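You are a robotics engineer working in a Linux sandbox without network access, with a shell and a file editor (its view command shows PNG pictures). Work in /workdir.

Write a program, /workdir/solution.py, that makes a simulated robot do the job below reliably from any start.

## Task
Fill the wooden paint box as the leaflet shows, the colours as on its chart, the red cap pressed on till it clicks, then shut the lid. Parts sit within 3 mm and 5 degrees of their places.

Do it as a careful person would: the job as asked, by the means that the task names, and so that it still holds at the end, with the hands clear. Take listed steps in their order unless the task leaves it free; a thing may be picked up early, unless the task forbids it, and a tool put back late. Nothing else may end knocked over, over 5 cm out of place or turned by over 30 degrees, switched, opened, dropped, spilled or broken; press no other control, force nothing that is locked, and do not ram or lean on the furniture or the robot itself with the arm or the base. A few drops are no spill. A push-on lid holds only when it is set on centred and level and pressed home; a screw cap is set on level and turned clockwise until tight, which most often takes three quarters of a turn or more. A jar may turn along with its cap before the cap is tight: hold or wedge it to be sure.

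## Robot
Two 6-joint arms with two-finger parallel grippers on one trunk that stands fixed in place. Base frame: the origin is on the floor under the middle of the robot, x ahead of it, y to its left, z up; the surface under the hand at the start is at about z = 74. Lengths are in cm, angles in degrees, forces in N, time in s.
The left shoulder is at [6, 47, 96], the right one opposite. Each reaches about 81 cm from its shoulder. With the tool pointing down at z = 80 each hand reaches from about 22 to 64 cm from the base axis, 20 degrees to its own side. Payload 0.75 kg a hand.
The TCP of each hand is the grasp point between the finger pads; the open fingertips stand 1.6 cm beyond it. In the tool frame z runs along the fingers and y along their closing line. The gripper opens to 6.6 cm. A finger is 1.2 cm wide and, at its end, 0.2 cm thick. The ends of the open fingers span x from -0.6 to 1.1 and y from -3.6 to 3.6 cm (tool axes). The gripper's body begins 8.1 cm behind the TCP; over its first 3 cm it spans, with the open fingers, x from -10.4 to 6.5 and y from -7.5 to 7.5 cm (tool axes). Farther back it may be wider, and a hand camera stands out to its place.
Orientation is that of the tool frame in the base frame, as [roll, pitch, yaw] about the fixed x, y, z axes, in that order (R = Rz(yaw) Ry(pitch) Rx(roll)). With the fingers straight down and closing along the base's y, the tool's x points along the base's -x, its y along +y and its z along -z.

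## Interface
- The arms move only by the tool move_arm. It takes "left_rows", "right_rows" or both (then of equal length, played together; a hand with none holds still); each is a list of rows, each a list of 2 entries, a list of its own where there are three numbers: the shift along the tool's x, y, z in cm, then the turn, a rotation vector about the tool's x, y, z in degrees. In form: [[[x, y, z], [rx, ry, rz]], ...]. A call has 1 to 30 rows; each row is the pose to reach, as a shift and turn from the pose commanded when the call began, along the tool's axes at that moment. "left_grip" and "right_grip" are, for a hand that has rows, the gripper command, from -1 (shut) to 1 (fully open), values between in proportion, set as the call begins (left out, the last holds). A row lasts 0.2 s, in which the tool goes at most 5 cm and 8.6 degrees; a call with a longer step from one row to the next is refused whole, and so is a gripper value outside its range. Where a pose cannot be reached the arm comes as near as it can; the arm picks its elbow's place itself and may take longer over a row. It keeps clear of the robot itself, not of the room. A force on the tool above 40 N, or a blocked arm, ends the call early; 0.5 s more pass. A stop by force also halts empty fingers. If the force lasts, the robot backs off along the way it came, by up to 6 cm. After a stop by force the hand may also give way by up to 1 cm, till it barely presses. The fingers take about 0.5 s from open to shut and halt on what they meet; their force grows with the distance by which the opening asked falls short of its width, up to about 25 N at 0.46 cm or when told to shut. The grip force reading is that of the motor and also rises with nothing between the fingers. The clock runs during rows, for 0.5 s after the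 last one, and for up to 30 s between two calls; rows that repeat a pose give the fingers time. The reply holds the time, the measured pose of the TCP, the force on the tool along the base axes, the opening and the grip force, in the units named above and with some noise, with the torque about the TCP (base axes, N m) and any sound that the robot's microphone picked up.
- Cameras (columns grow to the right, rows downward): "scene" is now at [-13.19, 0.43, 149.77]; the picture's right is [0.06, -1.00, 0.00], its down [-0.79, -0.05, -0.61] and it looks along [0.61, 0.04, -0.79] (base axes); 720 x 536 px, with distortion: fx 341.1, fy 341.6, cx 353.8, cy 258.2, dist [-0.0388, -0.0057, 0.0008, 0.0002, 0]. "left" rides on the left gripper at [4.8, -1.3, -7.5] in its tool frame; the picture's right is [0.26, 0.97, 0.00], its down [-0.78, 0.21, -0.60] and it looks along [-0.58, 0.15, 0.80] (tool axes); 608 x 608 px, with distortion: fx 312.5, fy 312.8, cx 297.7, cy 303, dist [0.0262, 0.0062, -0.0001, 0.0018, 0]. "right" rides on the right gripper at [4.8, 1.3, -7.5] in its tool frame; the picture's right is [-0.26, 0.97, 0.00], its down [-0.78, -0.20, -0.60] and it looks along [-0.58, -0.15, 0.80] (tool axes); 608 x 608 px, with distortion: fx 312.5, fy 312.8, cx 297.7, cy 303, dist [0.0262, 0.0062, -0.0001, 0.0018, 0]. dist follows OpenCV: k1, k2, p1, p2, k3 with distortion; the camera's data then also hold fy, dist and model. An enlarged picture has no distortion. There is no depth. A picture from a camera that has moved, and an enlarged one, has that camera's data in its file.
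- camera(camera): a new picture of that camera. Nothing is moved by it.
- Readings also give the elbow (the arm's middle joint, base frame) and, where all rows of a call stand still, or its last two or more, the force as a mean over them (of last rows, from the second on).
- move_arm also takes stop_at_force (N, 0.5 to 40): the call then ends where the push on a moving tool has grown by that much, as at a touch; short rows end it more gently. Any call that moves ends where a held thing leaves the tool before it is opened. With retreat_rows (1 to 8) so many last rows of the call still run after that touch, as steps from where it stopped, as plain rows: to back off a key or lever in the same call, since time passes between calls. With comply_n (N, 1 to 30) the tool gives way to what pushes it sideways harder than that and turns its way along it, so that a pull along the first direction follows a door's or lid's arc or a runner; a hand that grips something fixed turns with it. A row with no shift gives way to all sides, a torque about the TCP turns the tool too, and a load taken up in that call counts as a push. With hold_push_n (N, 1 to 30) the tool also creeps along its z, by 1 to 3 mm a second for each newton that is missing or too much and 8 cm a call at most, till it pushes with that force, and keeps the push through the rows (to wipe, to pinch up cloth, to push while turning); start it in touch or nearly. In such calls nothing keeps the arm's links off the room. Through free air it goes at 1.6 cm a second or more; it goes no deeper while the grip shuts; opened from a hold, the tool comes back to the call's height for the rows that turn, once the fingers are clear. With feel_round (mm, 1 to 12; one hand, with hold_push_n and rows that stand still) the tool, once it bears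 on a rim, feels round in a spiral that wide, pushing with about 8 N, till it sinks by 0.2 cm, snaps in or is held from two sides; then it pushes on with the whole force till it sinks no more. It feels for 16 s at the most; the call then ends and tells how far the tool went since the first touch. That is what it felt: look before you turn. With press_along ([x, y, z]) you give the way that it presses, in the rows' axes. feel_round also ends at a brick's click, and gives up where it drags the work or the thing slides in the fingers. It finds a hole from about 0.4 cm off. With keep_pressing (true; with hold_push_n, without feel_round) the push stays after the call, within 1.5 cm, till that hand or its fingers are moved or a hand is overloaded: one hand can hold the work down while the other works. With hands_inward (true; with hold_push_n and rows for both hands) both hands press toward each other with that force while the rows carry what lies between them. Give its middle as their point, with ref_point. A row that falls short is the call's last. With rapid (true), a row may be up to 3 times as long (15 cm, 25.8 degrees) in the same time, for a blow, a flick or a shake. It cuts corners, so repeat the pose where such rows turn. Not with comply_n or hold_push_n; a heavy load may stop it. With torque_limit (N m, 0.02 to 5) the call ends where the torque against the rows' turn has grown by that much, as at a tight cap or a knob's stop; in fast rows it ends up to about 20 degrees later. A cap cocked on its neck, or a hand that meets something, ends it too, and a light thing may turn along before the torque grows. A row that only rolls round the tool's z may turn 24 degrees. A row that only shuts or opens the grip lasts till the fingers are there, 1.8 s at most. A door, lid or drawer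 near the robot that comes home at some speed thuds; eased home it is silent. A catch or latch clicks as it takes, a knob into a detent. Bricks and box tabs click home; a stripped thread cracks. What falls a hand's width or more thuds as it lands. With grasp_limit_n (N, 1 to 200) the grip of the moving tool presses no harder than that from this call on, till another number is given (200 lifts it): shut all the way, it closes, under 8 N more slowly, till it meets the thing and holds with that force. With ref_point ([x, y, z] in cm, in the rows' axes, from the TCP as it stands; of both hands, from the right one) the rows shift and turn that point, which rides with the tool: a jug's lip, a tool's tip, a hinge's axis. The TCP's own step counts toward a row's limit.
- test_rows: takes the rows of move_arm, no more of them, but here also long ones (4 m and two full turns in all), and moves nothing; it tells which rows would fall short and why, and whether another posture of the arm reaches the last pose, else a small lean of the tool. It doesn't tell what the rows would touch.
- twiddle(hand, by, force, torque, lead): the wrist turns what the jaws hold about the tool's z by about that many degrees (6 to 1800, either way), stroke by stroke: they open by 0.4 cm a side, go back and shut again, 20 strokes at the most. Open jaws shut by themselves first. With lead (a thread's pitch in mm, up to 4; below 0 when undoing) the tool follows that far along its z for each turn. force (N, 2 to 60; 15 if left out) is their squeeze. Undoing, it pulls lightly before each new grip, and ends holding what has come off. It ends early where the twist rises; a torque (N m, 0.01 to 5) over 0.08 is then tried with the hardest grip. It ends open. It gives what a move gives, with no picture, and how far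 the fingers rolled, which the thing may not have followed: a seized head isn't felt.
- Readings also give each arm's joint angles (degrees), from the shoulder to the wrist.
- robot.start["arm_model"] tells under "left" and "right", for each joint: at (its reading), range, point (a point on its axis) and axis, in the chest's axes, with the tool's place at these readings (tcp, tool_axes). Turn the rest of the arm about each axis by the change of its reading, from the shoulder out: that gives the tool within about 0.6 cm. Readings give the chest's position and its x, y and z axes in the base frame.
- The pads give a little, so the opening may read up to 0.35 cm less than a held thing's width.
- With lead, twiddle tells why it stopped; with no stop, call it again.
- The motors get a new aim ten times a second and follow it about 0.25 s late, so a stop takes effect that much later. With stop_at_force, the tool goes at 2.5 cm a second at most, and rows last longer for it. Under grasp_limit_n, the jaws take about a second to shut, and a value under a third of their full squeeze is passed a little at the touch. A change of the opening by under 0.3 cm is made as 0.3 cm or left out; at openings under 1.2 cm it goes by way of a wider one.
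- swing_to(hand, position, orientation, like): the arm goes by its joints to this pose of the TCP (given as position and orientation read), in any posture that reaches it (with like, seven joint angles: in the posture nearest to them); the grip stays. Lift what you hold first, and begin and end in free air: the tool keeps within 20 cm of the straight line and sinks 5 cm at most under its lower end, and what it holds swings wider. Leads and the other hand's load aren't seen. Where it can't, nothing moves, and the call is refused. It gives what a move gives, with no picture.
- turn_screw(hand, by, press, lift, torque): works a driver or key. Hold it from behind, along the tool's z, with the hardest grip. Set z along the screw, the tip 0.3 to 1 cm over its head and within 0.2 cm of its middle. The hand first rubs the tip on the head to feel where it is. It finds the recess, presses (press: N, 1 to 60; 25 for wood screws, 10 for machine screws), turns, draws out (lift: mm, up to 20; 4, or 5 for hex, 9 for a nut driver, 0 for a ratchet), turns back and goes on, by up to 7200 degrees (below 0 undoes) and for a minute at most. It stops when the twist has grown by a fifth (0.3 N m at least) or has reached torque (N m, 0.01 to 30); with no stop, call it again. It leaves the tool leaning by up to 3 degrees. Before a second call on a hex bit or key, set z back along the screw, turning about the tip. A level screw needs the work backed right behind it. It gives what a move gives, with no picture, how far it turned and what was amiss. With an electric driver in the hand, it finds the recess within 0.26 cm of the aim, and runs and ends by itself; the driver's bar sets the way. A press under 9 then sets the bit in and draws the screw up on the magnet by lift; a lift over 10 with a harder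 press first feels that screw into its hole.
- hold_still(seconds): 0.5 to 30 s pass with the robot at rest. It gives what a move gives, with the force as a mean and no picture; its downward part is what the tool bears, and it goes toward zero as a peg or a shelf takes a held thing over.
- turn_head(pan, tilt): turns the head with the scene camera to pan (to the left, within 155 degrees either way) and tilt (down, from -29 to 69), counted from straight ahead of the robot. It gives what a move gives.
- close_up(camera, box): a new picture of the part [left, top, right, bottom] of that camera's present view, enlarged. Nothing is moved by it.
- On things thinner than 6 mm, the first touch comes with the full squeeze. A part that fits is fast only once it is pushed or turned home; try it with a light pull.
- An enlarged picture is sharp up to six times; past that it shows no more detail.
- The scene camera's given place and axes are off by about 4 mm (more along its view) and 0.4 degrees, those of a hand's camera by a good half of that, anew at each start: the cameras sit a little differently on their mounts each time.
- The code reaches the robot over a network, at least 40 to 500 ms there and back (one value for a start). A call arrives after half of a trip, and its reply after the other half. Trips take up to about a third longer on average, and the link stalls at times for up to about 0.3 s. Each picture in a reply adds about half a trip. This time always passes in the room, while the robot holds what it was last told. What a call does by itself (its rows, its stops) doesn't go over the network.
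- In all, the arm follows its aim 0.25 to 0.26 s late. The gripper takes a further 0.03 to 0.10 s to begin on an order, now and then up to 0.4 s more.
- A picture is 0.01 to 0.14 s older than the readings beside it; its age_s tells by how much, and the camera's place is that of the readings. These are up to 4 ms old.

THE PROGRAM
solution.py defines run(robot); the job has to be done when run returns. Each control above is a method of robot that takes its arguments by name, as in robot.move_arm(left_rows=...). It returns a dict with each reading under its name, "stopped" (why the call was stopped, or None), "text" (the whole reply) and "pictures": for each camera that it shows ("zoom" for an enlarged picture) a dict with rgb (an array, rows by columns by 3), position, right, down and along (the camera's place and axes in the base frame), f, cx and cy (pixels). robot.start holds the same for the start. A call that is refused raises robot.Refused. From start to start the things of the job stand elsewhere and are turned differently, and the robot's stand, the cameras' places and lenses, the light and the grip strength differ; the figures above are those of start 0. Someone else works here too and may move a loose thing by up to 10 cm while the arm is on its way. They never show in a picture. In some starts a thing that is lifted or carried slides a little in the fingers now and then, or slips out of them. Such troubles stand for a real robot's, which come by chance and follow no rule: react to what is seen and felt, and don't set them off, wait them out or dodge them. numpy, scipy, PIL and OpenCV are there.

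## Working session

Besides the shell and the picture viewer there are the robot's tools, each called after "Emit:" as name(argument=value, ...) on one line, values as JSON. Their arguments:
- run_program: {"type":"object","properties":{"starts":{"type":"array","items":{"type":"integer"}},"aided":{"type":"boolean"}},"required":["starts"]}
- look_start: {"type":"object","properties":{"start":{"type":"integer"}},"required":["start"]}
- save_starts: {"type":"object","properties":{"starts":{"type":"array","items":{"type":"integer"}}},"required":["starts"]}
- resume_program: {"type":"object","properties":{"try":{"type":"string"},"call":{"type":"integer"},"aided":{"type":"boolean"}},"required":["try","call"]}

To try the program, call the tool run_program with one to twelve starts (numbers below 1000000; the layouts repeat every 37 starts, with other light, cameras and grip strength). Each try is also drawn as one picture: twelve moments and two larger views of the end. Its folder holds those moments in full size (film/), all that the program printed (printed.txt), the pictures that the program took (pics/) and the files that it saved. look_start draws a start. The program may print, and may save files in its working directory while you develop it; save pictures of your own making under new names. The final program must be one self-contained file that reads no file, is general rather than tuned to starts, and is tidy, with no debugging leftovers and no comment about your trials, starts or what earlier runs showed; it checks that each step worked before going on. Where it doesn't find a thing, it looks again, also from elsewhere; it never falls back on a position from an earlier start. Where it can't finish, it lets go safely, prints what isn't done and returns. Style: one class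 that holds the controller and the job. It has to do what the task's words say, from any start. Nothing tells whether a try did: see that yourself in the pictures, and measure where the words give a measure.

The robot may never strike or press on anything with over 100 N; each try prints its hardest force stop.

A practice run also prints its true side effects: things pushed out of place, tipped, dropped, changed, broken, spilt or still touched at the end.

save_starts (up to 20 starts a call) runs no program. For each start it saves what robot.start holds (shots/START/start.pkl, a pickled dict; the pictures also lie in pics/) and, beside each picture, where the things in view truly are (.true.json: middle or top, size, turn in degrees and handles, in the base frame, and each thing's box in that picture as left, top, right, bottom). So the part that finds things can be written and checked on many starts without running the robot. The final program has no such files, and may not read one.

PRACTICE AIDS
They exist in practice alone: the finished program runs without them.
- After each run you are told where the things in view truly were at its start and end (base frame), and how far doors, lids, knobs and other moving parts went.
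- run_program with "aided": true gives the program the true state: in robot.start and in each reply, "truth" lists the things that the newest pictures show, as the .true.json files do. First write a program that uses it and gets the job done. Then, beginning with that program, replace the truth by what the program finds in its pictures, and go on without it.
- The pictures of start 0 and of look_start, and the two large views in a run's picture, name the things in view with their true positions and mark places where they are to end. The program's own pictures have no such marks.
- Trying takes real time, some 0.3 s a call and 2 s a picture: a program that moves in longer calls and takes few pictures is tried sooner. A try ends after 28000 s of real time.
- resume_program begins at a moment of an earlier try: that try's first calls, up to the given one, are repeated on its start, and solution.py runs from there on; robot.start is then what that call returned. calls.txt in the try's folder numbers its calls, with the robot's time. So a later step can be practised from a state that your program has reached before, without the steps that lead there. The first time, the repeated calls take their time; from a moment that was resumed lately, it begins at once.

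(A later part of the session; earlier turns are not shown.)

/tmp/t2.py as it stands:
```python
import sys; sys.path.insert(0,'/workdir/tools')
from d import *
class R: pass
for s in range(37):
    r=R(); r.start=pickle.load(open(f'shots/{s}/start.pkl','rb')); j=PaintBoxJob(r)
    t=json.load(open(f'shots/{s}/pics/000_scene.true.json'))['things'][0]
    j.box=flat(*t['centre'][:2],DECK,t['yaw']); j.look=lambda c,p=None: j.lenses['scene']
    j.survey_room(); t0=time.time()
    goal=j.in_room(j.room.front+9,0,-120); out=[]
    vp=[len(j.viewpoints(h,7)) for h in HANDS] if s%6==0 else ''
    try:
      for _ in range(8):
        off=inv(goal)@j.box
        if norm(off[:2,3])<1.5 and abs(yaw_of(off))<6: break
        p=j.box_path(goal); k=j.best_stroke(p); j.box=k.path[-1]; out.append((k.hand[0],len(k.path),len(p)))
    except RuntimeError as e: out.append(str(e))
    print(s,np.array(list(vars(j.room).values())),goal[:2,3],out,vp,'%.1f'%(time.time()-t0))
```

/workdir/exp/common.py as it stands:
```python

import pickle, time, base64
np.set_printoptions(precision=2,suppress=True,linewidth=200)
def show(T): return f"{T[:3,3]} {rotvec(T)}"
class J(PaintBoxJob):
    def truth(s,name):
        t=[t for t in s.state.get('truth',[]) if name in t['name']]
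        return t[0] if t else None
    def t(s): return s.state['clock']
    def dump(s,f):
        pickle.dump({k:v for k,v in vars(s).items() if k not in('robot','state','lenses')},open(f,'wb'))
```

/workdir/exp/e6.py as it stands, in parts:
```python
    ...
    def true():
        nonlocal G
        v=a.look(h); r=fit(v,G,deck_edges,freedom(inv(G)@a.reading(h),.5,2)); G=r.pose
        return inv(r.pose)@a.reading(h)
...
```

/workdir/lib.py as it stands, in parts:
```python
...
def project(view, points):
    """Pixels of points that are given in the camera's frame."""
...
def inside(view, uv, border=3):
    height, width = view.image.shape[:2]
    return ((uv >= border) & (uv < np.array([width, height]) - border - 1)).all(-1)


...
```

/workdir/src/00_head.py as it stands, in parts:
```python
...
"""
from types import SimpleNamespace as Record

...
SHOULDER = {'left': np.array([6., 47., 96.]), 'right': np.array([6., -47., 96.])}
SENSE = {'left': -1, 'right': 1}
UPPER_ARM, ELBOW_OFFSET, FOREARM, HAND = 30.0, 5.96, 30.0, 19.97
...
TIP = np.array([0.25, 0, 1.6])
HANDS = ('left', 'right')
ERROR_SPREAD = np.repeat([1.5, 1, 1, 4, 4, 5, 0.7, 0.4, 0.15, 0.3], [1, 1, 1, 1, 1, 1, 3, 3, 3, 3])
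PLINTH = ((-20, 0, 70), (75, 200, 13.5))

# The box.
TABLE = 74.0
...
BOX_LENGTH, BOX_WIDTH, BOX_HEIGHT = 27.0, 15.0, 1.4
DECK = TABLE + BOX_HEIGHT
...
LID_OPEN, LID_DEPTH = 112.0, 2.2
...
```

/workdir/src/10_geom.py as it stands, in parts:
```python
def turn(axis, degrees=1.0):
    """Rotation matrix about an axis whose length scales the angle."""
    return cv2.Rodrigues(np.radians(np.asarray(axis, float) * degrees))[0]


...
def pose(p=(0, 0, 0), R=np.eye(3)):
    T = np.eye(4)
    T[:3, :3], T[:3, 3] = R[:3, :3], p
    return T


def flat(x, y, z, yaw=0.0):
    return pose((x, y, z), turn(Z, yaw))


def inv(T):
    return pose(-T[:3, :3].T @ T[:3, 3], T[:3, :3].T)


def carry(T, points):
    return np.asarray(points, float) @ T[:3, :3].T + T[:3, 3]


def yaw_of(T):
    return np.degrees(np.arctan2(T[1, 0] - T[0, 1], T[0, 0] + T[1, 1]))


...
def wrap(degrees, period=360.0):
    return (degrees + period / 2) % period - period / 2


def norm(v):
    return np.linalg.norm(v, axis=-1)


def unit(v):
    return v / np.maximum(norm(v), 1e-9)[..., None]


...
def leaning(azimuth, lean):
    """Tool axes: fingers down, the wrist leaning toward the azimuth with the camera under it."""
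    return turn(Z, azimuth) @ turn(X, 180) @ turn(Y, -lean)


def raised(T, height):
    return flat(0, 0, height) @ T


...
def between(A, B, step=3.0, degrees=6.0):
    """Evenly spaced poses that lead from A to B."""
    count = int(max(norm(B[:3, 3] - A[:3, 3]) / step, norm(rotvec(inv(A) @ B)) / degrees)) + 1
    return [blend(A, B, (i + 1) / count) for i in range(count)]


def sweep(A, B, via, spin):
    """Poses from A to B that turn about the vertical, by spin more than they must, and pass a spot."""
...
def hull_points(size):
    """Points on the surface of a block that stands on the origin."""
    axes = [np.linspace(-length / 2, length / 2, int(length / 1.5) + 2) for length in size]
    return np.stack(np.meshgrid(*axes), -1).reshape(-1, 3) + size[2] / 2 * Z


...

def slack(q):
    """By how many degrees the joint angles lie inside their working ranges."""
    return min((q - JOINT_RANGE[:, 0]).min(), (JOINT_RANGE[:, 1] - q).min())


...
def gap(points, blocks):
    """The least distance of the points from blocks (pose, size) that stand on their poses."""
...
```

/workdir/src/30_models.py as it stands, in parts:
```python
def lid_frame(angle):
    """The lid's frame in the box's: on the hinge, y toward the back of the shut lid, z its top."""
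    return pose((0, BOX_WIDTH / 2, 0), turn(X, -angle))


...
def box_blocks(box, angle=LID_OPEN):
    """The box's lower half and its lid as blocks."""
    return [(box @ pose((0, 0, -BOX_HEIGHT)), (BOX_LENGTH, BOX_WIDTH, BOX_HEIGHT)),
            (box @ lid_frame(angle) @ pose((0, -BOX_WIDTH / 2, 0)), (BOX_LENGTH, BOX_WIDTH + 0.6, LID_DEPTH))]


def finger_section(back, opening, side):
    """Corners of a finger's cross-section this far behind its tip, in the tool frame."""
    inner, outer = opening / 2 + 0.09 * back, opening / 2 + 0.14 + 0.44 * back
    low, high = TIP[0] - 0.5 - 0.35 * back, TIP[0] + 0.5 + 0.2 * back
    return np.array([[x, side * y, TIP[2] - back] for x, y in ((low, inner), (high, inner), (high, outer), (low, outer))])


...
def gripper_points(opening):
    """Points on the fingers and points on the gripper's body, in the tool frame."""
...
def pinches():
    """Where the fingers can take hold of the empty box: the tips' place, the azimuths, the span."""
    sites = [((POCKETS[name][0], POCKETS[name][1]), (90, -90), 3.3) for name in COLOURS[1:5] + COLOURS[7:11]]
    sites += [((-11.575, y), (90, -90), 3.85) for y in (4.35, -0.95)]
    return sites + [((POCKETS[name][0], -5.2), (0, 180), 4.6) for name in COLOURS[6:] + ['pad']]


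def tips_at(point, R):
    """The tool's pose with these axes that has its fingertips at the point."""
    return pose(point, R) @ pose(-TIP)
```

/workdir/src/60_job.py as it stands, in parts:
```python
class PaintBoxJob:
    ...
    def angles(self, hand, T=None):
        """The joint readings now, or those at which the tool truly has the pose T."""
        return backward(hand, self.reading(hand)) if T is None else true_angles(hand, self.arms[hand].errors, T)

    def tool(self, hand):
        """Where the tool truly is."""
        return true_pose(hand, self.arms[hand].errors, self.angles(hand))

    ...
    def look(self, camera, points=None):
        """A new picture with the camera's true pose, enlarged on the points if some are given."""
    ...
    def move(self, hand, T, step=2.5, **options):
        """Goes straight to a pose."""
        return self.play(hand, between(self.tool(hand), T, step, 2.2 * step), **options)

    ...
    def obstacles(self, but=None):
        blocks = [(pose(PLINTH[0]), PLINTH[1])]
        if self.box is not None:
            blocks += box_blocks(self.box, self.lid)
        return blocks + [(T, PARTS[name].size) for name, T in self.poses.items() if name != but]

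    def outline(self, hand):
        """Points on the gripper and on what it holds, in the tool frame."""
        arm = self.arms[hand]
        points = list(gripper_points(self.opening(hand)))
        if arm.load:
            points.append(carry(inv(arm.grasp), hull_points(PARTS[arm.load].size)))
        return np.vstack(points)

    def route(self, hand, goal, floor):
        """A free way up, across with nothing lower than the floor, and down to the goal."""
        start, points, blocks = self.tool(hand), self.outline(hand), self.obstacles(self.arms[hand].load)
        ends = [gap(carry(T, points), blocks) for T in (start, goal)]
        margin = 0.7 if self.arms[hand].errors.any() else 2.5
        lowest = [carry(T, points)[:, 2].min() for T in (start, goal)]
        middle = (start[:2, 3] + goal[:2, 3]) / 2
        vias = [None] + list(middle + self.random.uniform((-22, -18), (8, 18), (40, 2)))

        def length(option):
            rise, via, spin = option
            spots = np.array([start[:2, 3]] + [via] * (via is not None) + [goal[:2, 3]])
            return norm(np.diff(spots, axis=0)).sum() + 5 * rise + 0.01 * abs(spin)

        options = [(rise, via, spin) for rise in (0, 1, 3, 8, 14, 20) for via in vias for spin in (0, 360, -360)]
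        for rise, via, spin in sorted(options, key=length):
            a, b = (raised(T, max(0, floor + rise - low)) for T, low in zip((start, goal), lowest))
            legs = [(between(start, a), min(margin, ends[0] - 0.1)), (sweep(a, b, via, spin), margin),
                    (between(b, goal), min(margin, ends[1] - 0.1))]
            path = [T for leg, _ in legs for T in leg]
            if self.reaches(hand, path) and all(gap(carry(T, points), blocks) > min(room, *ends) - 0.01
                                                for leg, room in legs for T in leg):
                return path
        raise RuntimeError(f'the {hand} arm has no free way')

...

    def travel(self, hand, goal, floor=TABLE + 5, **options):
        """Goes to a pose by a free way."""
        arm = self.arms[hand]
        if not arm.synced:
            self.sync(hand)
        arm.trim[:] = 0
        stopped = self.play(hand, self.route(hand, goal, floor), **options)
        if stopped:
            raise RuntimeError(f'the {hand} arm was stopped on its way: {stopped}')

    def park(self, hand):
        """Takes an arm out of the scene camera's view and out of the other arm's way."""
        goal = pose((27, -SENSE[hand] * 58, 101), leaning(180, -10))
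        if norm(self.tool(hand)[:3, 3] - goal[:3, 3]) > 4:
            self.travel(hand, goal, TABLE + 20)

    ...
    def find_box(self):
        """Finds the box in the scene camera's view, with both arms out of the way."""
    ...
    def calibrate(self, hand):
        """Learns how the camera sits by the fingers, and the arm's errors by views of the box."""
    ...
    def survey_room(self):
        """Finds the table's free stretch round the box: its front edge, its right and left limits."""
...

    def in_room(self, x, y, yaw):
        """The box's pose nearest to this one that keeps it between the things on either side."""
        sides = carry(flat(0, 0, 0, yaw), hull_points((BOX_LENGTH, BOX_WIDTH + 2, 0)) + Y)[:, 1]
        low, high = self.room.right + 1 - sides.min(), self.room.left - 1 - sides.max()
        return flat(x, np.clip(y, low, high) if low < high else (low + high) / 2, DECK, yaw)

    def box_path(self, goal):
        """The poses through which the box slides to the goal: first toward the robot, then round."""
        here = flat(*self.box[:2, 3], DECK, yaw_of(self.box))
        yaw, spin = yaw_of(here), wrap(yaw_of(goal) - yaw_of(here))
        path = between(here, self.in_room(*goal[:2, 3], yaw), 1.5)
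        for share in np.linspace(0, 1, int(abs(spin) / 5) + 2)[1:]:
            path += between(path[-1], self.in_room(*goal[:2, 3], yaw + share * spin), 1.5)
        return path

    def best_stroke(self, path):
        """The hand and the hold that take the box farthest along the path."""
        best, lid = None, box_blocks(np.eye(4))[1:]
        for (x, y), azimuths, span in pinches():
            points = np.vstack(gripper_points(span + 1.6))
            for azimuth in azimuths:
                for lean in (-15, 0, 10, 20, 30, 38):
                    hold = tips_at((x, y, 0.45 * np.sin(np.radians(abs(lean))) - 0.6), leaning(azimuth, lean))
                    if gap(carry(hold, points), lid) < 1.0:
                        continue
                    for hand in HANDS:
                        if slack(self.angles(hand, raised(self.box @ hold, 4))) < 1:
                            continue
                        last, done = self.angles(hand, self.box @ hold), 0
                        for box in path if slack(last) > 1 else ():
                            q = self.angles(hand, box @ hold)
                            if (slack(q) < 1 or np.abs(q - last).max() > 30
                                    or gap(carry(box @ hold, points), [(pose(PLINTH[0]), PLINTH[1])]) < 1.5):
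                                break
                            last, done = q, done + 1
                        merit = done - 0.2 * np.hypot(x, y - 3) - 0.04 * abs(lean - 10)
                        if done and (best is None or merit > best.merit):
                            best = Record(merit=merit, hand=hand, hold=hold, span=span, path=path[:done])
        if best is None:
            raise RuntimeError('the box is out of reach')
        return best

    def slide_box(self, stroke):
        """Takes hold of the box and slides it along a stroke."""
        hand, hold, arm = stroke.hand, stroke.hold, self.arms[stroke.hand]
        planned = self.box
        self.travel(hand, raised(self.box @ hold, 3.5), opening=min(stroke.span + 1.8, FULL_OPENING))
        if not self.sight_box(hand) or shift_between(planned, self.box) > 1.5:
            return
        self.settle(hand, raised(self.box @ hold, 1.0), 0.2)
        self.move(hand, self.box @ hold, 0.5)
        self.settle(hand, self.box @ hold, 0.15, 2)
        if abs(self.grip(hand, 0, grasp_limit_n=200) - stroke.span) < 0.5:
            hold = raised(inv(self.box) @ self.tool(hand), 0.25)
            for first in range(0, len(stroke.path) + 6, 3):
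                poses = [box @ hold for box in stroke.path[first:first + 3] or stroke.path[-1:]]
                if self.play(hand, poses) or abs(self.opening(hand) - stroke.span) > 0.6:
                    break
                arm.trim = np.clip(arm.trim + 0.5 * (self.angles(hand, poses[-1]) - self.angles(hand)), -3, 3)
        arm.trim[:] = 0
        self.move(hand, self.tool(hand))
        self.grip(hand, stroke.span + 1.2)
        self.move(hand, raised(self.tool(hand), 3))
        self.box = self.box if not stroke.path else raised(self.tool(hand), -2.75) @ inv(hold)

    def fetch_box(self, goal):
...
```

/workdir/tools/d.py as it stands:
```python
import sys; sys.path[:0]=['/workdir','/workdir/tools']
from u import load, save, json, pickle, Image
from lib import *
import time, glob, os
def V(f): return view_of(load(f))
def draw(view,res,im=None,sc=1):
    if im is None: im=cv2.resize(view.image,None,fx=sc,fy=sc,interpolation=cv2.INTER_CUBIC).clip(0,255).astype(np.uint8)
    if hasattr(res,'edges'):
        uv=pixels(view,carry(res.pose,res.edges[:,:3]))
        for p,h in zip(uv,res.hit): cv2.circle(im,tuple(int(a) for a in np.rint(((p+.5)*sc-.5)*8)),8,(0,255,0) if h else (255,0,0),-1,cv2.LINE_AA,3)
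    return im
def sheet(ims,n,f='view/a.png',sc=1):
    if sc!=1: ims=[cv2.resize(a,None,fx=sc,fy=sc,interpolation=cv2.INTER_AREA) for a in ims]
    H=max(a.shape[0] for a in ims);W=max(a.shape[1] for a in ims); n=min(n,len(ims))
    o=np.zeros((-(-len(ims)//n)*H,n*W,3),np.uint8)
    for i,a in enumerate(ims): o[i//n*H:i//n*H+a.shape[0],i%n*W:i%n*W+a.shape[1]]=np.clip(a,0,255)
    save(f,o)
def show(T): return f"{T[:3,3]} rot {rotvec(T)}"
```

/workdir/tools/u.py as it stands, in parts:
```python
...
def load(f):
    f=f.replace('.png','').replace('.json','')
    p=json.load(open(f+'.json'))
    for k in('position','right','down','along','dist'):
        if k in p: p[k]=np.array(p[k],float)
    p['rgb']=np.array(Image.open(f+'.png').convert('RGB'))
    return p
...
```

View /workdir/runs/016_start8/film.png

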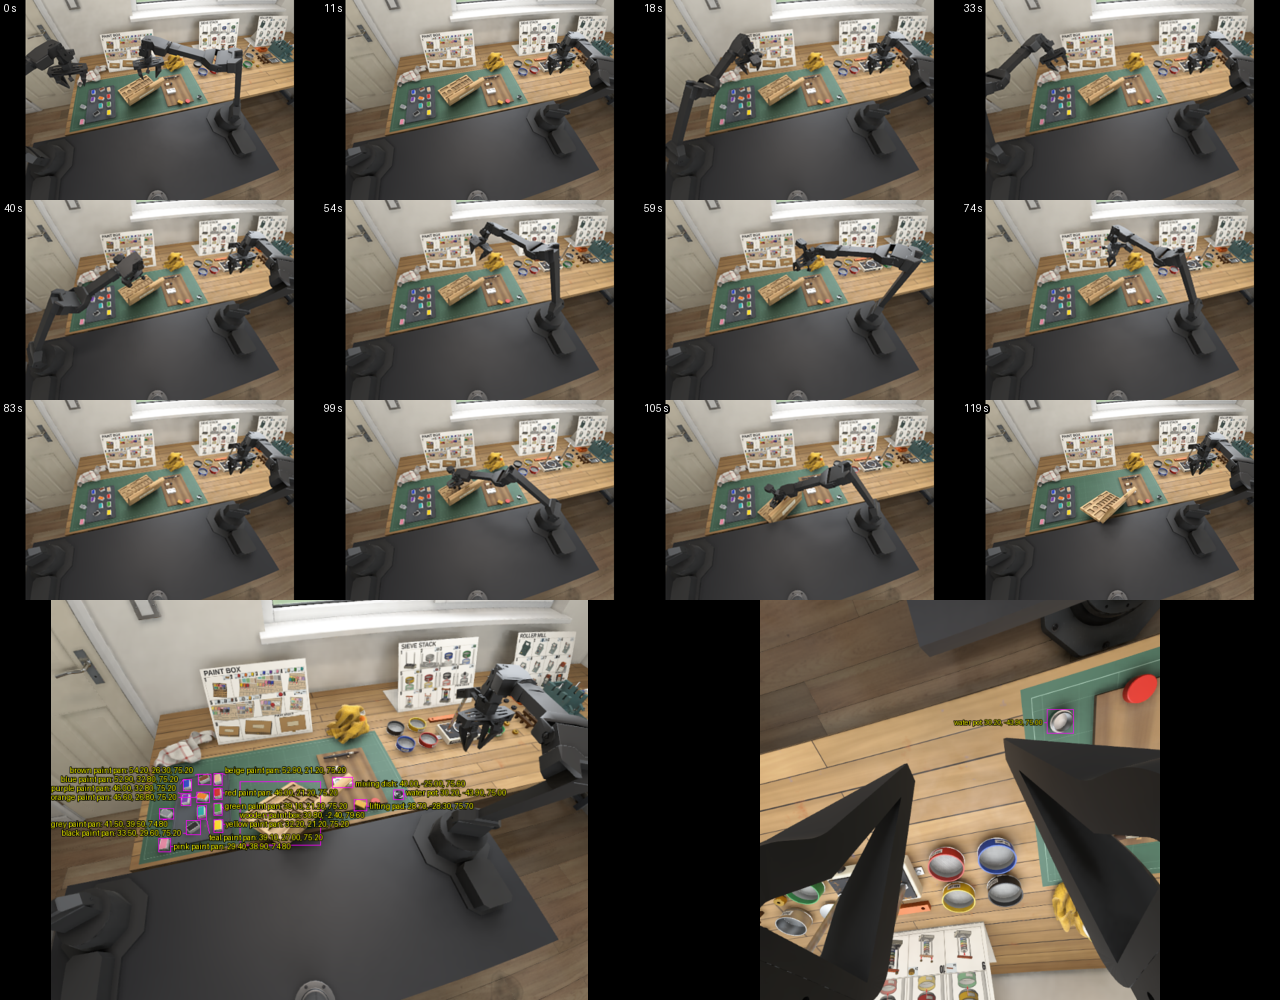

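```bash
cd /workdir; tail -18 runs/016_start8/calls.txt; sed -n 46,66p runs/016_start9/calls.txt; ls runs/016_start8/film; wc -l solution.py lib.py src/*
```

```text
43 95.5 s move_arm
44 96.3 s move_arm
45 97.2 s move_arm
46 98.8 s move_arm
47 100.0 s move_arm
48 101.1 s move_arm
49 102.3 s move_arm
50 103.4 s move_arm
51 104.6 s move_arm
52 105.7 s move_arm
53 106.9 s move_arm
54 107.6 s move_arm
55 108.8 s move_arm
56 109.8 s move_arm
57 115.7 s move_arm
58 115.8 s close_up
59 117.5 s close_up
60 119.2 s close_up
46 96.8 s move_arm
47 98.2 s move_arm
48 99.3 s move_arm
49 100.5 s move_arm
50 101.7 s move_arm
51 102.9 s move_arm
52 104.0 s move_arm
53 105.2 s move_arm
54 106.5 s move_arm
55 107.7 s move_arm
56 108.7 s move_arm
57 110.4 s move_arm
58 111.4 s move_arm
59 116.8 s move_arm
60 116.9 s close_up
61 123.6 s move_arm
62 123.6 s camera
63 124.7 s move_arm
64 125.7 s move_arm
65 126.5 s move_arm
66 127.8 s move_arm
00_0s.png
01_11s.png
02_18s.png
03_33s.png
04_40s.png
05_54s.png
06_59s.png
07_74s.png
08_83s.png
09_99s.png
10_105s.png
11_119s.png
   940 solution.py
   917 lib.py
    42 src/00_head.py
   165 src/10_geom.py
   249 src/20_fit.py
    86 src/30_models.py
     3 src/40_parts.py
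   372 src/60_job.py
  2774 total
```

```bash
cd /workdir; cat > /tmp/p1.py <<'EOF'
import sys; sys.path.insert(0,'/workdir/tools')
from d import *
c=[]
for f in glob.glob('runs/014_start24/pics/*_left.png')+glob.glob('runs/014_start24/pics/*_right.png'):
    v=V(f); P=np.array([[18,y,78] for y in range(-40,41,5)]); q=carry(inv(v.pose),P); uv=project(v,q)
    c.append(((inside(v,uv)&(q[:,2]>1)).sum(),f))
c.sort(reverse=True); ims=[]
for n,f in c[:3]:
    v=V(f); im=(v.image*1.5).clip(0,255).astype(np.uint8)
    for x,z,col in((17.3,83.3,(255,0,0)),(19.5,78.5,(0,255,0)),(21.5,74,(255,255,0))):
        P=np.array([[x,y,z] for y in range(-60,61,2)]); q=carry(inv(v.pose),P)
        for p in project(v,q)[q[:,2]>3]: cv2.circle(im,(int(p[0]),int(p[1])),2,col,-1)
    ims.append(im)
sheet(ims,3,sc=.85)
EOF
python3 /tmp/p1.py
```

```text
(no output)
```

View /workdir/view/a.png

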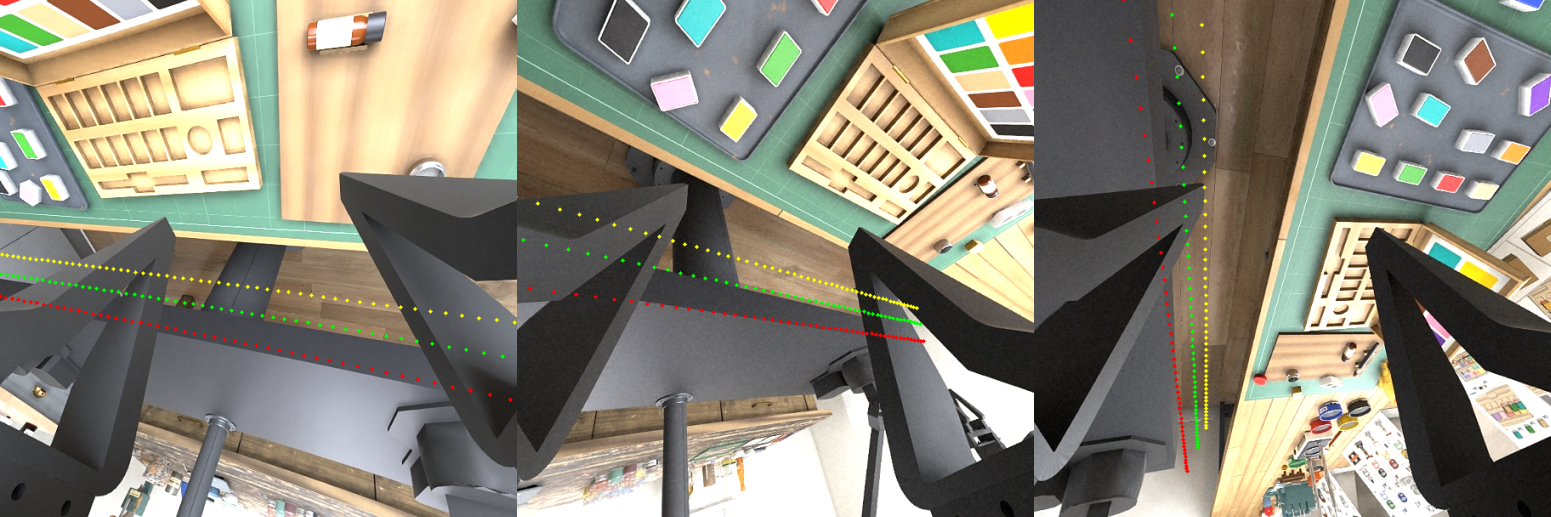

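```bash
cd /workdir; cat runs/011_start18/printed.txt | head -20; python3 - <<'EOF'
import json,glob
seen={}
for f in glob.glob('/workdir/shots/*/pics/*.true.json'):
    for x in json.load(open(f))['things']:
        if 'pan' not in x['name'] and x['name'] not in seen: seen[x['name']]=(f,x)
for k,v in seen.items(): print(v)
EOF
```

```text
{'wooden paint box': ([27.0, 15.0, 1.7], [74.0, 75.7], 0, -103.0, None), 'mixing dish': ([6.6, 3.8, 1.7], [74.8, 76.5], 0, -179.0, None), 'lifting pad': ([2.6, 3.8, 1.9], [74.0, 75.9], 0, -66.0, None), 'water pot': ([3.2, 3.2, 2.0], [74.8, 76.8], 0, -55.0, None), 'travel brush': (None, None, None, None, None), 'gum vial': (None, None, None, None, None), 'water pot cap': (None, None, None, None, None)}
('/workdir/shots/3/pics/000_scene.true.json', {'name': 'wooden paint box', 'centre': [49.5, 9.4, 74.8], 'size': [27.0, 15.0, 1.7], 'yaw': -18.0, 'tilt': 0, 'foot_top_z': [74.0, 75.7], 'box': [298, 211, 389, 304]})
('/workdir/shots/3/pics/000_scene.true.json', {'name': 'mixing dish', 'centre': [38.9, -19.4, 75.6], 'size': [6.6, 3.8, 1.7], 'yaw': 65.0, 'tilt': 0, 'foot_top_z': [74.8, 76.5], 'box': [445, 282, 477, 309]})
('/workdir/shots/3/pics/000_scene.true.json', {'name': 'lifting pad', 'centre': [51.4, -25.5, 75.7], 'size': [2.6, 3.8, 1.9], 'yaw': -91.0, 'tilt': 0, 'foot_top_z': [74.8, 76.7], 'box': [475, 250, 488, 266]})
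('/workdir/shots/3/pics/000_scene.true.json', {'name': 'water pot', 'centre': [46.9, -18.0, 75.8], 'size': [3.2, 3.2, 2.0], 'yaw': 159.0, 'tilt': 0, 'foot_top_z': [74.8, 76.8], 'box': [446, 262, 460, 276]})
('/workdir/shots/3/pics/000_scene.true.json', {'name': 'travel brush', 'centre': [60.0, -19.1, 75.8], 'size': [1.2, 1.1, 15.4], 'yaw': 172.0, 'tilt': 90, 'foot_top_z': [75.1, 76.5], 'box': [436, 226, 482, 237]})
```

```bash
cd /workdir && python3 - <<'EOF'
s=open('src/00_head.py').read()
s=s.replace("PLINTH = ((-20, 0, 70), (75, 200, 13.5))\n","PLINTH_FRONT, PLINTH_TOP = 17.4, 83.4\nEASY_REACH = 58.0\n")
open('src/00_head.py','w').write(s)
s=open('src/10_geom.py').read()
s=s.replace('''def slack(q):''','''def drawn_in(hand, T):
    """The pose, drawn level toward the shoulder as far as is needed to reach it with ease."""
    wrist = T[:3, 3] - HAND * T[:3, 2] - SHOULDER[hand]
    excess = norm(wrist[:2]) - np.sqrt(EASY_REACH ** 2 - wrist[2] ** 2)
    return pose(-max(excess, 0) * unit(wrist * (1, 1, 0))) @ T


def forearm_points(hand, q):
    """Points along the underside of the forearm."""
    upper = turn(Z, SENSE[hand] * q[0]) @ turn(Y, q[1])
    along = (upper @ turn(Y, q[2]))[:, 2]
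    return SHOULDER[hand] + upper @ [ELBOW_OFFSET, 0, UPPER_ARM] + np.outer(np.arange(10, 31, 2.5), along) - 3.5 * Z


def slack(q):''')
open('src/10_geom.py','w').write(s)
s=open('src/30_models.py').read()
s=s.replace('''def finger_section(''','''def plinth():
    """The block that the arms stand on."""
    return pose((PLINTH_FRONT - 40, 0, PLINTH_TOP - 20)), (80, 200, 20)


def finger_section(''')
open('src/30_models.py','w').write(s)
s=open('src/60_job.py').read()
s=s.replace("blocks = [(pose(PLINTH[0]), PLINTH[1])]","blocks = [plinth()]")
a=s.index("    def route("); b=s.index("    def travel(")
s=s[:a]+'''    def free_run(self, hand, path, points, blocks, margin, start=None, spare=1.0):
        """How many of these poses the arm can pass smoothly, with the points clear of the blocks."""
        last = start
        for done, T in enumerate(path):
            q = self.angles(hand, T)
            if (slack(q) < spare or last is not None and np.abs(q - last).max() > 40
                    or gap(np.vstack([carry(T, points), forearm_points(hand, q)]), blocks) < margin):
                return done
            last = q
        return len(path)

    def route(self, hand, goal, floor):
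        """A free way up, across with nothing lower than the floor, and down to the goal."""
        start, points, blocks = self.tool(hand), self.outline(hand), self.obstacles(self.arms[hand].load)
        margin = 0.7 if self.arms[hand].errors.any() else 2.5
        near_start, near_goal = (min(margin, gap(carry(T, points), blocks) - 0.15) for T in (start, goal))
        spare = min(0.0, slack(self.angles(hand)) - 0.5)
        middle = (start[:2, 3] + goal[:2, 3]) / 2
        vias = [None] + list(middle + self.random.uniform((-22, -18), (8, 18), (40, 2)))

        def length(option):
            rise, via, spin = option
            spots = np.array([start[:2, 3]] + [via] * (via is not None) + [goal[:2, 3]])
            return norm(np.diff(spots, axis=0)).sum() + 5 * rise + 0.01 * abs(spin)

        options = [(rise, via, spin) for rise in (0, 1, 3, 8, 14, 20) for via in vias for spin in (0, 360, -360)]
        for rise, via, spin in sorted(options, key=length):
            a, b = (drawn_in(hand, raised(T, max(0, floor + rise - carry(T, points)[:, 2].min()))) for T in (start, goal))
            path = [start]
            for leg, room in ((between(start, a), near_start),
                              ([drawn_in(hand, T) for T in sweep(a, b, via, spin)], min(near_start, near_goal)),
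                              (between(b, goal), near_goal)):
                if self.free_run(hand, leg, points, blocks, room, self.angles(hand, path[-1]), spare) < len(leg):
                    break
                path += leg
            else:
                return path[1:]
        raise RuntimeError(f'the {hand} arm has no free way')

'''+s[b:]
s=s.replace("self.travel(hand, goal, TABLE + 20)","self.travel(hand, goal, TABLE + 8)")
a=s.index("    def in_room("); b=s.index("    def slide_box(")
s=s[:a]+'''    def in_room(self, x, y, yaw):
        """The box's pose nearest to this one that stands well on the table and clear of everything."""
        base, lid = (carry(T, hull_points(size)) for T, size in box_blocks(flat(0, 0, DECK, yaw)))
        points = np.vstack([base, lid])
        sides = points[points[:, 2] < DECK + 0.5, 1]
        low, high = self.room.right + 1 - sides.min(), self.room.left - 1 - sides.max()
        weight = (base.mean(0) + lid.mean(0)) / 2
        x = max(x, self.room.front + 8 - min(weight[0], 0), PLINTH_FRONT + 4 - points[points[:, 2] < PLINTH_TOP + 2, 0].min())
        return flat(x, np.clip(y, low, high) if low < high else (low + high) / 2, DECK, yaw)

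    def box_path(self, goal):
        """The poses through which the box slides to the goal: first toward the robot, then round."""
        here = flat(*self.box[:2, 3], DECK, yaw_of(self.box))
        yaw, spin = yaw_of(here), wrap(yaw_of(goal) - yaw_of(here))
        turning = [self.in_room(*goal[:2, 3], yaw + share * spin) for share in np.linspace(0, 1, int(abs(spin) / 5) + 2)]
        path = [here]
        for T in turning:
            path += between(path[-1], T, 1.5)
        return path[1:]

    def best_stroke(self, path):
        """The hand and the hold that take the box farthest along the path."""
        best, lid = None, box_blocks(np.eye(4))[1:]
        for (x, y), azimuths, span in pinches():
            points = np.vstack(gripper_points(span + 1.6))
            for azimuth, lean, hand in product(azimuths, (-15, 0, 10, 20, 30, 38), HANDS):
                hold = tips_at((x, y, 0.45 * np.sin(np.radians(abs(lean))) - 0.6), leaning(azimuth, lean))
                if gap(carry(hold, points), lid) < 1.0 or slack(self.angles(hand, raised(self.box @ hold, 4))) < 1:
                    continue
                done, last = -1, None
                for box in [self.box] + path:
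                    if not self.free_run(hand, [box @ hold], points, [plinth(), box_blocks(box)[1]], 1.0, last):
                        break
                    done, last = done + 1, self.angles(hand, box @ hold)
                merit = done - 0.2 * np.hypot(x, y - 3) - 0.04 * abs(lean - 10)
                if done > 0 and (best is None or merit > best.merit):
                    best = Record(merit=merit, hand=hand, hold=hold, span=span, path=path[:done])
        if best is None:
            raise RuntimeError('the box is out of reach')
        return best

'''+s[b:]
s=s.replace('''        self.box = self.box if not stroke.path else raised(self.tool(hand), -2.75) @ inv(hold)
''','')
s=s.replace('''        arm.trim[:] = 0
        self.move(hand, self.tool(hand))
''','''        arm.trim[:] = 0
        self.box = self.tool(hand) @ inv(hold)
        self.move(hand, self.tool(hand))
''').replace("self.move(hand, raised(self.tool(hand), 3))","self.move(hand, drawn_in(hand, raised(self.tool(hand), 3)), 1)")
s+='''    # Shutting the lid.

    def lid_path(self, x, side_lean, first_roll, last_roll):
        """Lid angles, openings and tool poses (box frame) that straddle the lid's edge and let it down."""
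        steps = []
        for angle in np.r_[np.arange(LID_OPEN, 9, -4), 8, 6, 4, 3, 2, 1]:
            roll = np.clip(90 - angle, first_roll, last_roll)
            R = turn(X, roll) @ leaning(0, side_lean[1]) if side_lean[0] > 0 else turn(X, roll) @ leaning(180, side_lean[1])
            edge = carry(lid_frame(angle), (x, -BOX_WIDTH, 0))
            down, across = turn(X, roll) @ -Z, turn(X, roll) @ Y
            depth = min(1.8, edge[2] / -down[2] - 0.2)
            opening = 3.6 if angle > 60 else 6.0
            steps.append(Record(angle=angle, opening=opening, pose=tips_at(edge + depth * down + (opening / 2 - 0.3 * (angle > 75)) * across, R)))
        return steps

'''
open('src/60_job.py','w').write(s)
s=open('src/00_head.py').read()
s=s.replace("from types import","from itertools import product\nfrom types import")
open('src/00_head.py','w').write(s)
EOF
cat > exp/e9.py <<'EOF'
def run(robot):
    j=J(robot); j.find_box(); print('box',show(j.box),j.t())
    j.survey_room()
    for h in HANDS: j.calibrate(h)
    goal=j.in_room(39,0,-120); print('goal',show(goal))
    for _ in range(4):
        off = inv(goal) @ j.box
        if norm(off[:2, 3]) < 1.5 and abs(yaw_of(off)) < 6: break
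        p=j.box_path(goal); s=j.best_stroke(p); j.slide_box(s); e=j.box; j.find_box()
        print(s.hand,carry(s.hold,TIP),len(s.path),len(p),'want',show(s.path[-1]),'est',e[:2,3],'got',show(j.box),j.t())
    j.dump('state.pkl'); print('calls',j.t())
    for y in (j.room.left+8,j.room.left+22,j.room.right-8,j.room.right-22):
        for x in (j.room.front+8,j.room.front+28):
            j.look('scene',np.array([[x+a,y+b,75] for a in(-13,13) for b in(-10,10)]))
    views=[]
    for dx,dy,az,le in ((8,-8,180,10),(8,-20,180,10),(20,-8,200,25),(20,-18,200,25),(24,-10,180,30),(22,-10,-90,10),(26,-12,-120,20)):
        T=drawn_in('right',tips_at((j.room.front+dx,j.room.right+dy,84),leaning(az,le)))
        try: j.travel('right',T,opening=6.6)
        except RuntimeError as e: print(e); continue
        v=j.look('right'); v.image=v.image.astype(np.uint8); v.hidden=v.hidden.astype(np.uint8); views.append(v)
    pickle.dump(views,open('views.pkl','wb')); j.park('right')
EOF
tools/build.sh exp/common.py exp/e9.py; sed -i 's/goal=j.in_room(j.room.front+9,0,-120)/goal=j.in_room(39,0,-120)/; s/range(37)/(5,8,9,12,16,33,36)/' /tmp/t2.py; python3 /tmp/t2.py
```

```text
5 [ 35.   -15.67  18.  ] [43.    1.78] [('r', 31, 36), ('l', 6, 6)]  0.9
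8 [ 25.67 -19.23  17.1 ] [39.  0.] [('r', 33, 33)]  0.2
9 [ 25.33 -29.27   5.07] [ 39.   -11.37] [('r', 36, 36)]  1.0
12 [ 36.   -17.9   16.43] [44.   -0.01] [('l', 21, 23), ('l', 3, 3)] [7, 7] 1.5
16 [ 36.67 -13.53  18.47] [44.67  3.08] [('r', 27, 36), ('l', 10, 10)]  0.8
33 [ 40.   -18.67  17.  ] [48.  0.] [('l', 25, 30), ('l', 6, 6)]  0.3
36 [ 34.   -28.87   5.8 ] [ 42.   -10.64] [('r', 10, 10)] [7, 7] 2.0
```

Emit:
run_program(starts=[33,8,9])

```text
start 33: the program ran to its end; ended at 253 s after 126 calls; force stops 1, the hardest at 40 N; side effects: none; picture: runs/017_start33/film.png
truly, at the start (base frame, cm): wooden paint box middle [58.3, -1.0, 74.8], turned 111.0 degrees; yellow paint pan middle [45.2, 20.5, 75.2], turned -91.0 degrees; orange paint pan middle [63.4, 26.8, 75.2], turned -180.0 degrees; red paint pan middle [59.0, 20.7, 75.2], turned -87.0 degrees; pink paint pan middle [44.4, 31.6, 75.2], turned -41.0 degrees; purple paint pan middle [58.8, 32.3, 75.2], turned -94.0 degrees; blue paint pan middle [65.7, 32.3, 75.2], turned -85.0 degrees; teal paint pan middle [50.7, 32.6, 75.2], turned -67.0 degrees; green paint pan middle [52.1, 20.6, 75.2], turned -89.0 degrees; beige paint pan middle [65.9, 20.7, 75.2], turned -85.0 degrees; brown paint pan middle [43.2, 39.3, 74.8], turned -86.0 degrees; grey paint pan middle [58.9, 26.5, 75.2], turned -83.0 degrees; black paint pan middle [51.4, 39.3, 74.8], turned 166.0 degrees; mixing dish middle [55.0, -25.0, 75.6], turned -90.0 degrees; lifting pad middle [57.0, -39.9, 75.5], turned 166.0 degrees; water pot middle [60.4, -31.8, 75.8], turned -101.0 degrees
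truly, at the end (base frame, cm): wooden paint box middle [45.5, -1.2, 74.8], turned -155.0 degrees; yellow paint pan middle [45.2, 20.5, 75.2], turned -91.0 degrees; orange paint pan middle [63.4, 26.8, 75.2], turned -180.0 degrees; red paint pan middle [59.0, 20.7, 75.2], turned -87.0 degrees; pink paint pan middle [44.4, 31.6, 75.2], turned -41.0 degrees; purple paint pan middle [58.8, 32.3, 75.2], turned -94.0 degrees; blue paint pan middle [65.7, 32.3, 75.2], turned -85.0 degrees; teal paint pan middle [50.7, 32.6, 75.2], turned -67.0 degrees; green paint pan middle [52.1, 20.6, 75.2], turned -89.0 degrees; beige paint pan middle [65.9, 20.7, 75.2], turned -85.0 degrees; brown paint pan middle [43.2, 39.3, 74.8], turned -86.0 degrees; grey paint pan middle [58.9, 26.5, 75.2], turned -83.0 degrees; black paint pan middle [51.4, 39.3, 74.8], turned 166.0 degrees; mixing dish middle [55.0, -25.0, 75.6], turned -90.0 degrees; lifting pad middle [57.0, -39.9, 75.5], turned 166.0 degrees; water pot middle [60.4, -31.8, 75.8], turned -101.0 degrees
box [58.11 -0.79 75.4 ] [  0.     0.   111.45] 10.1
goal [48.   0.  75.4] [  -0.   -0. -120.]
left [11.2  -5.2  -0.45] 25 30 want [48.   0.  75.4] [  -0.     -0.   -144.72] est [45.69 -1.35] got [45.46 -3.33 75.4 ] [  -0.     -0.   -156.06] 134.7
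left [ 0.3   4.35 -0.38] 11 11 want [48.   0.  75.4] [  -0.   -0. -120.] est [49.12  1.09] got [45.5  -1.75 75.4 ] [  -0.     -0.   -157.08] 162.8
left [ 0.3  -0.95 -0.52] 11 11 want [48.   0.  75.4] [  -0.   -0. -120.] est [46.2  -1.01] got [45.73 -1.17 75.4 ] [  -0.     -0.   -157.55] 190.5
left [ 0.3  -0.95 -0.52] 10 10 want [48.   0.  75.4] [  -0.   -0. -120.] est [46.14 -0.62] got [45.35 -1.07 75.4 ] [  -0.     -0.   -155.46] 219.3
calls 219.3

start 8: the program ran to its end; ended at 149 s after 89 calls; force stops 0; side effects: none; picture: runs/017_start8/film.png
truly, at the start (base frame, cm): wooden paint box middle [49.2, -0.9, 74.8], turned 115.0 degrees; yellow paint pan middle [32.2, 21.2, 75.2], turned -92.0 degrees; orange paint pan middle [45.6, 26.8, 75.2], turned -29.0 degrees; red paint pan middle [46.0, 21.2, 75.2], turned -88.0 degrees; pink paint pan middle [29.4, 38.9, 74.8], turned 87.0 degrees; purple paint pan middle [46.0, 32.8, 75.2], turned -95.0 degrees; blue paint pan middle [52.9, 32.8, 75.2], turned -86.0 degrees; teal paint pan middle [39.1, 27.0, 75.2], turned -88.0 degrees; green paint pan middle [39.1, 21.2, 75.2], turned -90.0 degrees; beige paint pan middle [52.9, 21.2, 75.2], turned -86.0 degrees; brown paint pan middle [54.2, 26.3, 75.2], turned -160.0 degrees; grey paint pan middle [41.5, 39.5, 74.8], turned 145.0 degrees; black paint pan middle [33.5, 29.6, 75.2], turned -150.0 degrees; mixing dish middle [40.0, -25.0, 75.6], turned -90.0 degrees; lifting pad middle [28.7, -28.3, 75.7], turned -43.0 degrees; water pot middle [30.2, -43.9, 75.0], turned -132.0 degrees
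truly, at the end (base frame, cm): wooden paint box middle [38.4, 0.2, 74.8], turned -121.0 degrees; yellow paint pan middle [32.2, 21.2, 75.2], turned -92.0 degrees; orange paint pan middle [45.6, 26.8, 75.2], turned -29.0 degrees; red paint pan middle [46.0, 21.2, 75.2], turned -88.0 degrees; pink paint pan middle [29.4, 38.9, 74.8], turned 87.0 degrees; purple paint pan middle [46.0, 32.8, 75.2], turned -95.0 degrees; blue paint pan middle [52.9, 32.8, 75.2], turned -86.0 degrees; teal paint pan middle [39.1, 27.0, 75.2], turned -88.0 degrees; green paint pan middle [39.1, 21.2, 75.2], turned -90.0 degrees; beige paint pan middle [52.9, 21.2, 75.2], turned -86.0 degrees; brown paint pan middle [54.2, 26.3, 75.2], turned -160.0 degrees; grey paint pan middle [41.5, 39.5, 74.8], turned 145.0 degrees; black paint pan middle [33.5, 29.6, 75.2], turned -150.0 degrees; mixing dish middle [40.0, -25.0, 75.6], turned -90.0 degrees; lifting pad middle [28.7, -28.3, 75.7], turned -43.0 degrees; water pot middle [30.2, -43.9, 75.0], turned -132.0 degrees
box [49.96 -1.07 75.4 ] [  0.     0.   115.36] 9.1
goal [39.   0.  75.4] [  -0.   -0. -120.]
right [ 0.3  -0.95 -0.45] 32 32 want [39.   0.  75.4] [  -0.   -0. -120.] est [39.23 -0.12] got [39.14  0.03 75.4 ] [  -0.     -0.   -121.31] 124.0
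calls 124.0

start 9: the program ran to its end; ended at 146 s after 88 calls; force stops 0; side effects: none; picture: runs/017_start9/film.png
truly, at the start (base frame, cm): wooden paint box middle [49.5, -14.6, 74.8], turned 16.0 degrees; yellow paint pan middle [32.6, 9.0, 75.2], turned -92.0 degrees; orange paint pan middle [56.6, 29.3, 74.8], turned -126.0 degrees; red paint pan middle [46.4, 9.1, 75.2], turned -87.0 degrees; pink paint pan middle [32.6, 14.8, 75.2], turned -93.0 degrees; purple paint pan middle [54.0, 14.7, 75.2], turned -41.0 degrees; blue paint pan middle [36.2, 22.6, 75.2], turned 76.0 degrees; teal paint pan middle [38.7, 16.2, 75.2], turned 79.0 degrees; green paint pan middle [39.5, 9.0, 75.2], turned -90.0 degrees; beige paint pan middle [53.3, 9.1, 75.2], turned -85.0 degrees; brown paint pan middle [42.6, 22.1, 75.2], turned 49.0 degrees; grey paint pan middle [46.4, 14.9, 75.2], turned -83.0 degrees; black paint pan middle [27.4, 29.5, 74.8], turned -161.0 degrees; mixing dish middle [42.6, -53.9, 74.8], turned -17.0 degrees; lifting pad middle [46.2, -43.8, 75.7], turned -57.0 degrees; water pot middle [30.9, -43.7, 75.8], turned -44.0 degrees
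truly, at the end (base frame, cm): wooden paint box middle [38.2, -10.6, 74.8], turned -120.0 degrees; yellow paint pan middle [32.6, 9.0, 75.2], turned -92.0 degrees; orange paint pan middle [56.6, 29.3, 74.8], turned -126.0 degrees; red paint pan middle [46.4, 9.1, 75.2], turned -87.0 degrees; pink paint pan middle [32.6, 14.8, 75.2], turned -93.0 degrees; purple paint pan middle [54.0, 14.7, 75.2], turned -41.0 degrees; blue paint pan middle [36.2, 22.6, 75.2], turned 76.0 degrees; teal paint pan middle [38.7, 16.2, 75.2], turned 79.0 degrees; green paint pan middle [39.5, 9.1, 75.2], turned -90.0 degrees; beige paint pan middle [53.3, 9.1, 75.2], turned -85.0 degrees; brown paint pan middle [42.6, 22.1, 75.2], turned 49.0 degrees; grey paint pan middle [46.4, 14.9, 75.2], turned -83.0 degrees; black paint pan middle [27.4, 29.5, 74.8], turned -161.0 degrees; mixing dish middle [42.6, -53.9, 74.8], turned -17.0 degrees; lifting pad middle [46.2, -43.8, 75.7], turned -57.0 degrees; water pot middle [30.9, -43.7, 75.8], turned -44.0 degrees
box [ 49.98 -14.97  75.4 ] [ 0.    0.   16.32] 9.7
goal [ 39.   -11.41  75.4 ] [  -0.   -0. -120.]
right [ 0.3   4.35 -0.45] 36 36 want [ 39.   -11.41  75.4 ] [  -0.   -0. -120.] est [ 38.93 -11.23] got [ 38.75 -11.    75.4 ] [  -0.     -0.   -120.34] 121.9
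calls 121.9
```

```bash
cd /workdir; ls runs/017_start33/film runs/017_start33/pics | tr '\n' ' ' | sed 's/[0-9]*_[a-z]*.json//g'; F=runs/017_start33/film; python3 - <<'EOF'
import sys; sys.path.insert(0,'/workdir/tools')
from d import *
fs=sorted(glob.glob('runs/017_start33/film/*'))[5:11]
ims=[cv2.resize(np.array(Image.open(f).convert('RGB'))[100:340,200:520],None,fx=1.6,fy=1.6,interpolation=cv2.INTER_CUBIC) for f in fs]
sheet(ims,3)
EOF
```

```text
runs/017_start33/film: 00_0s.png 01_12s.png 02_33s.png 03_52s.png 04_74s.png 05_93s.png 06_107s.png 07_128s.png 08_151s.png 09_183s.png 10_222s.png 11_253s.png  runs/017_start33/pics:  000_left.png  000_right.png  000_scene.png  006_zoom.png  008_scene.png  011_left.png  014_left.png  016_left.png  019_left.png  022_left.png  024_left.png  027_left.png  029_zoom.png  033_right.png  035_right.png  038_right.png  041_right.png  043_right.png  046_right.png  049_right.png  052_zoom.png  055_left.png  082_zoom.png  086_left.png  099_zoom.png  101_left.png  114_zoom.png  117_left.png  130_zoom.png  131_zoom.png  133_zoom.png  134_zoom.png  135_zoom.png  136_zoom.png  137_zoom.png  138_zoom.png  139_zoom.png  141_right.png  143_right.png  146_right.png  148_right.png  150_right.png  152_right.png  155_right.png 
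```

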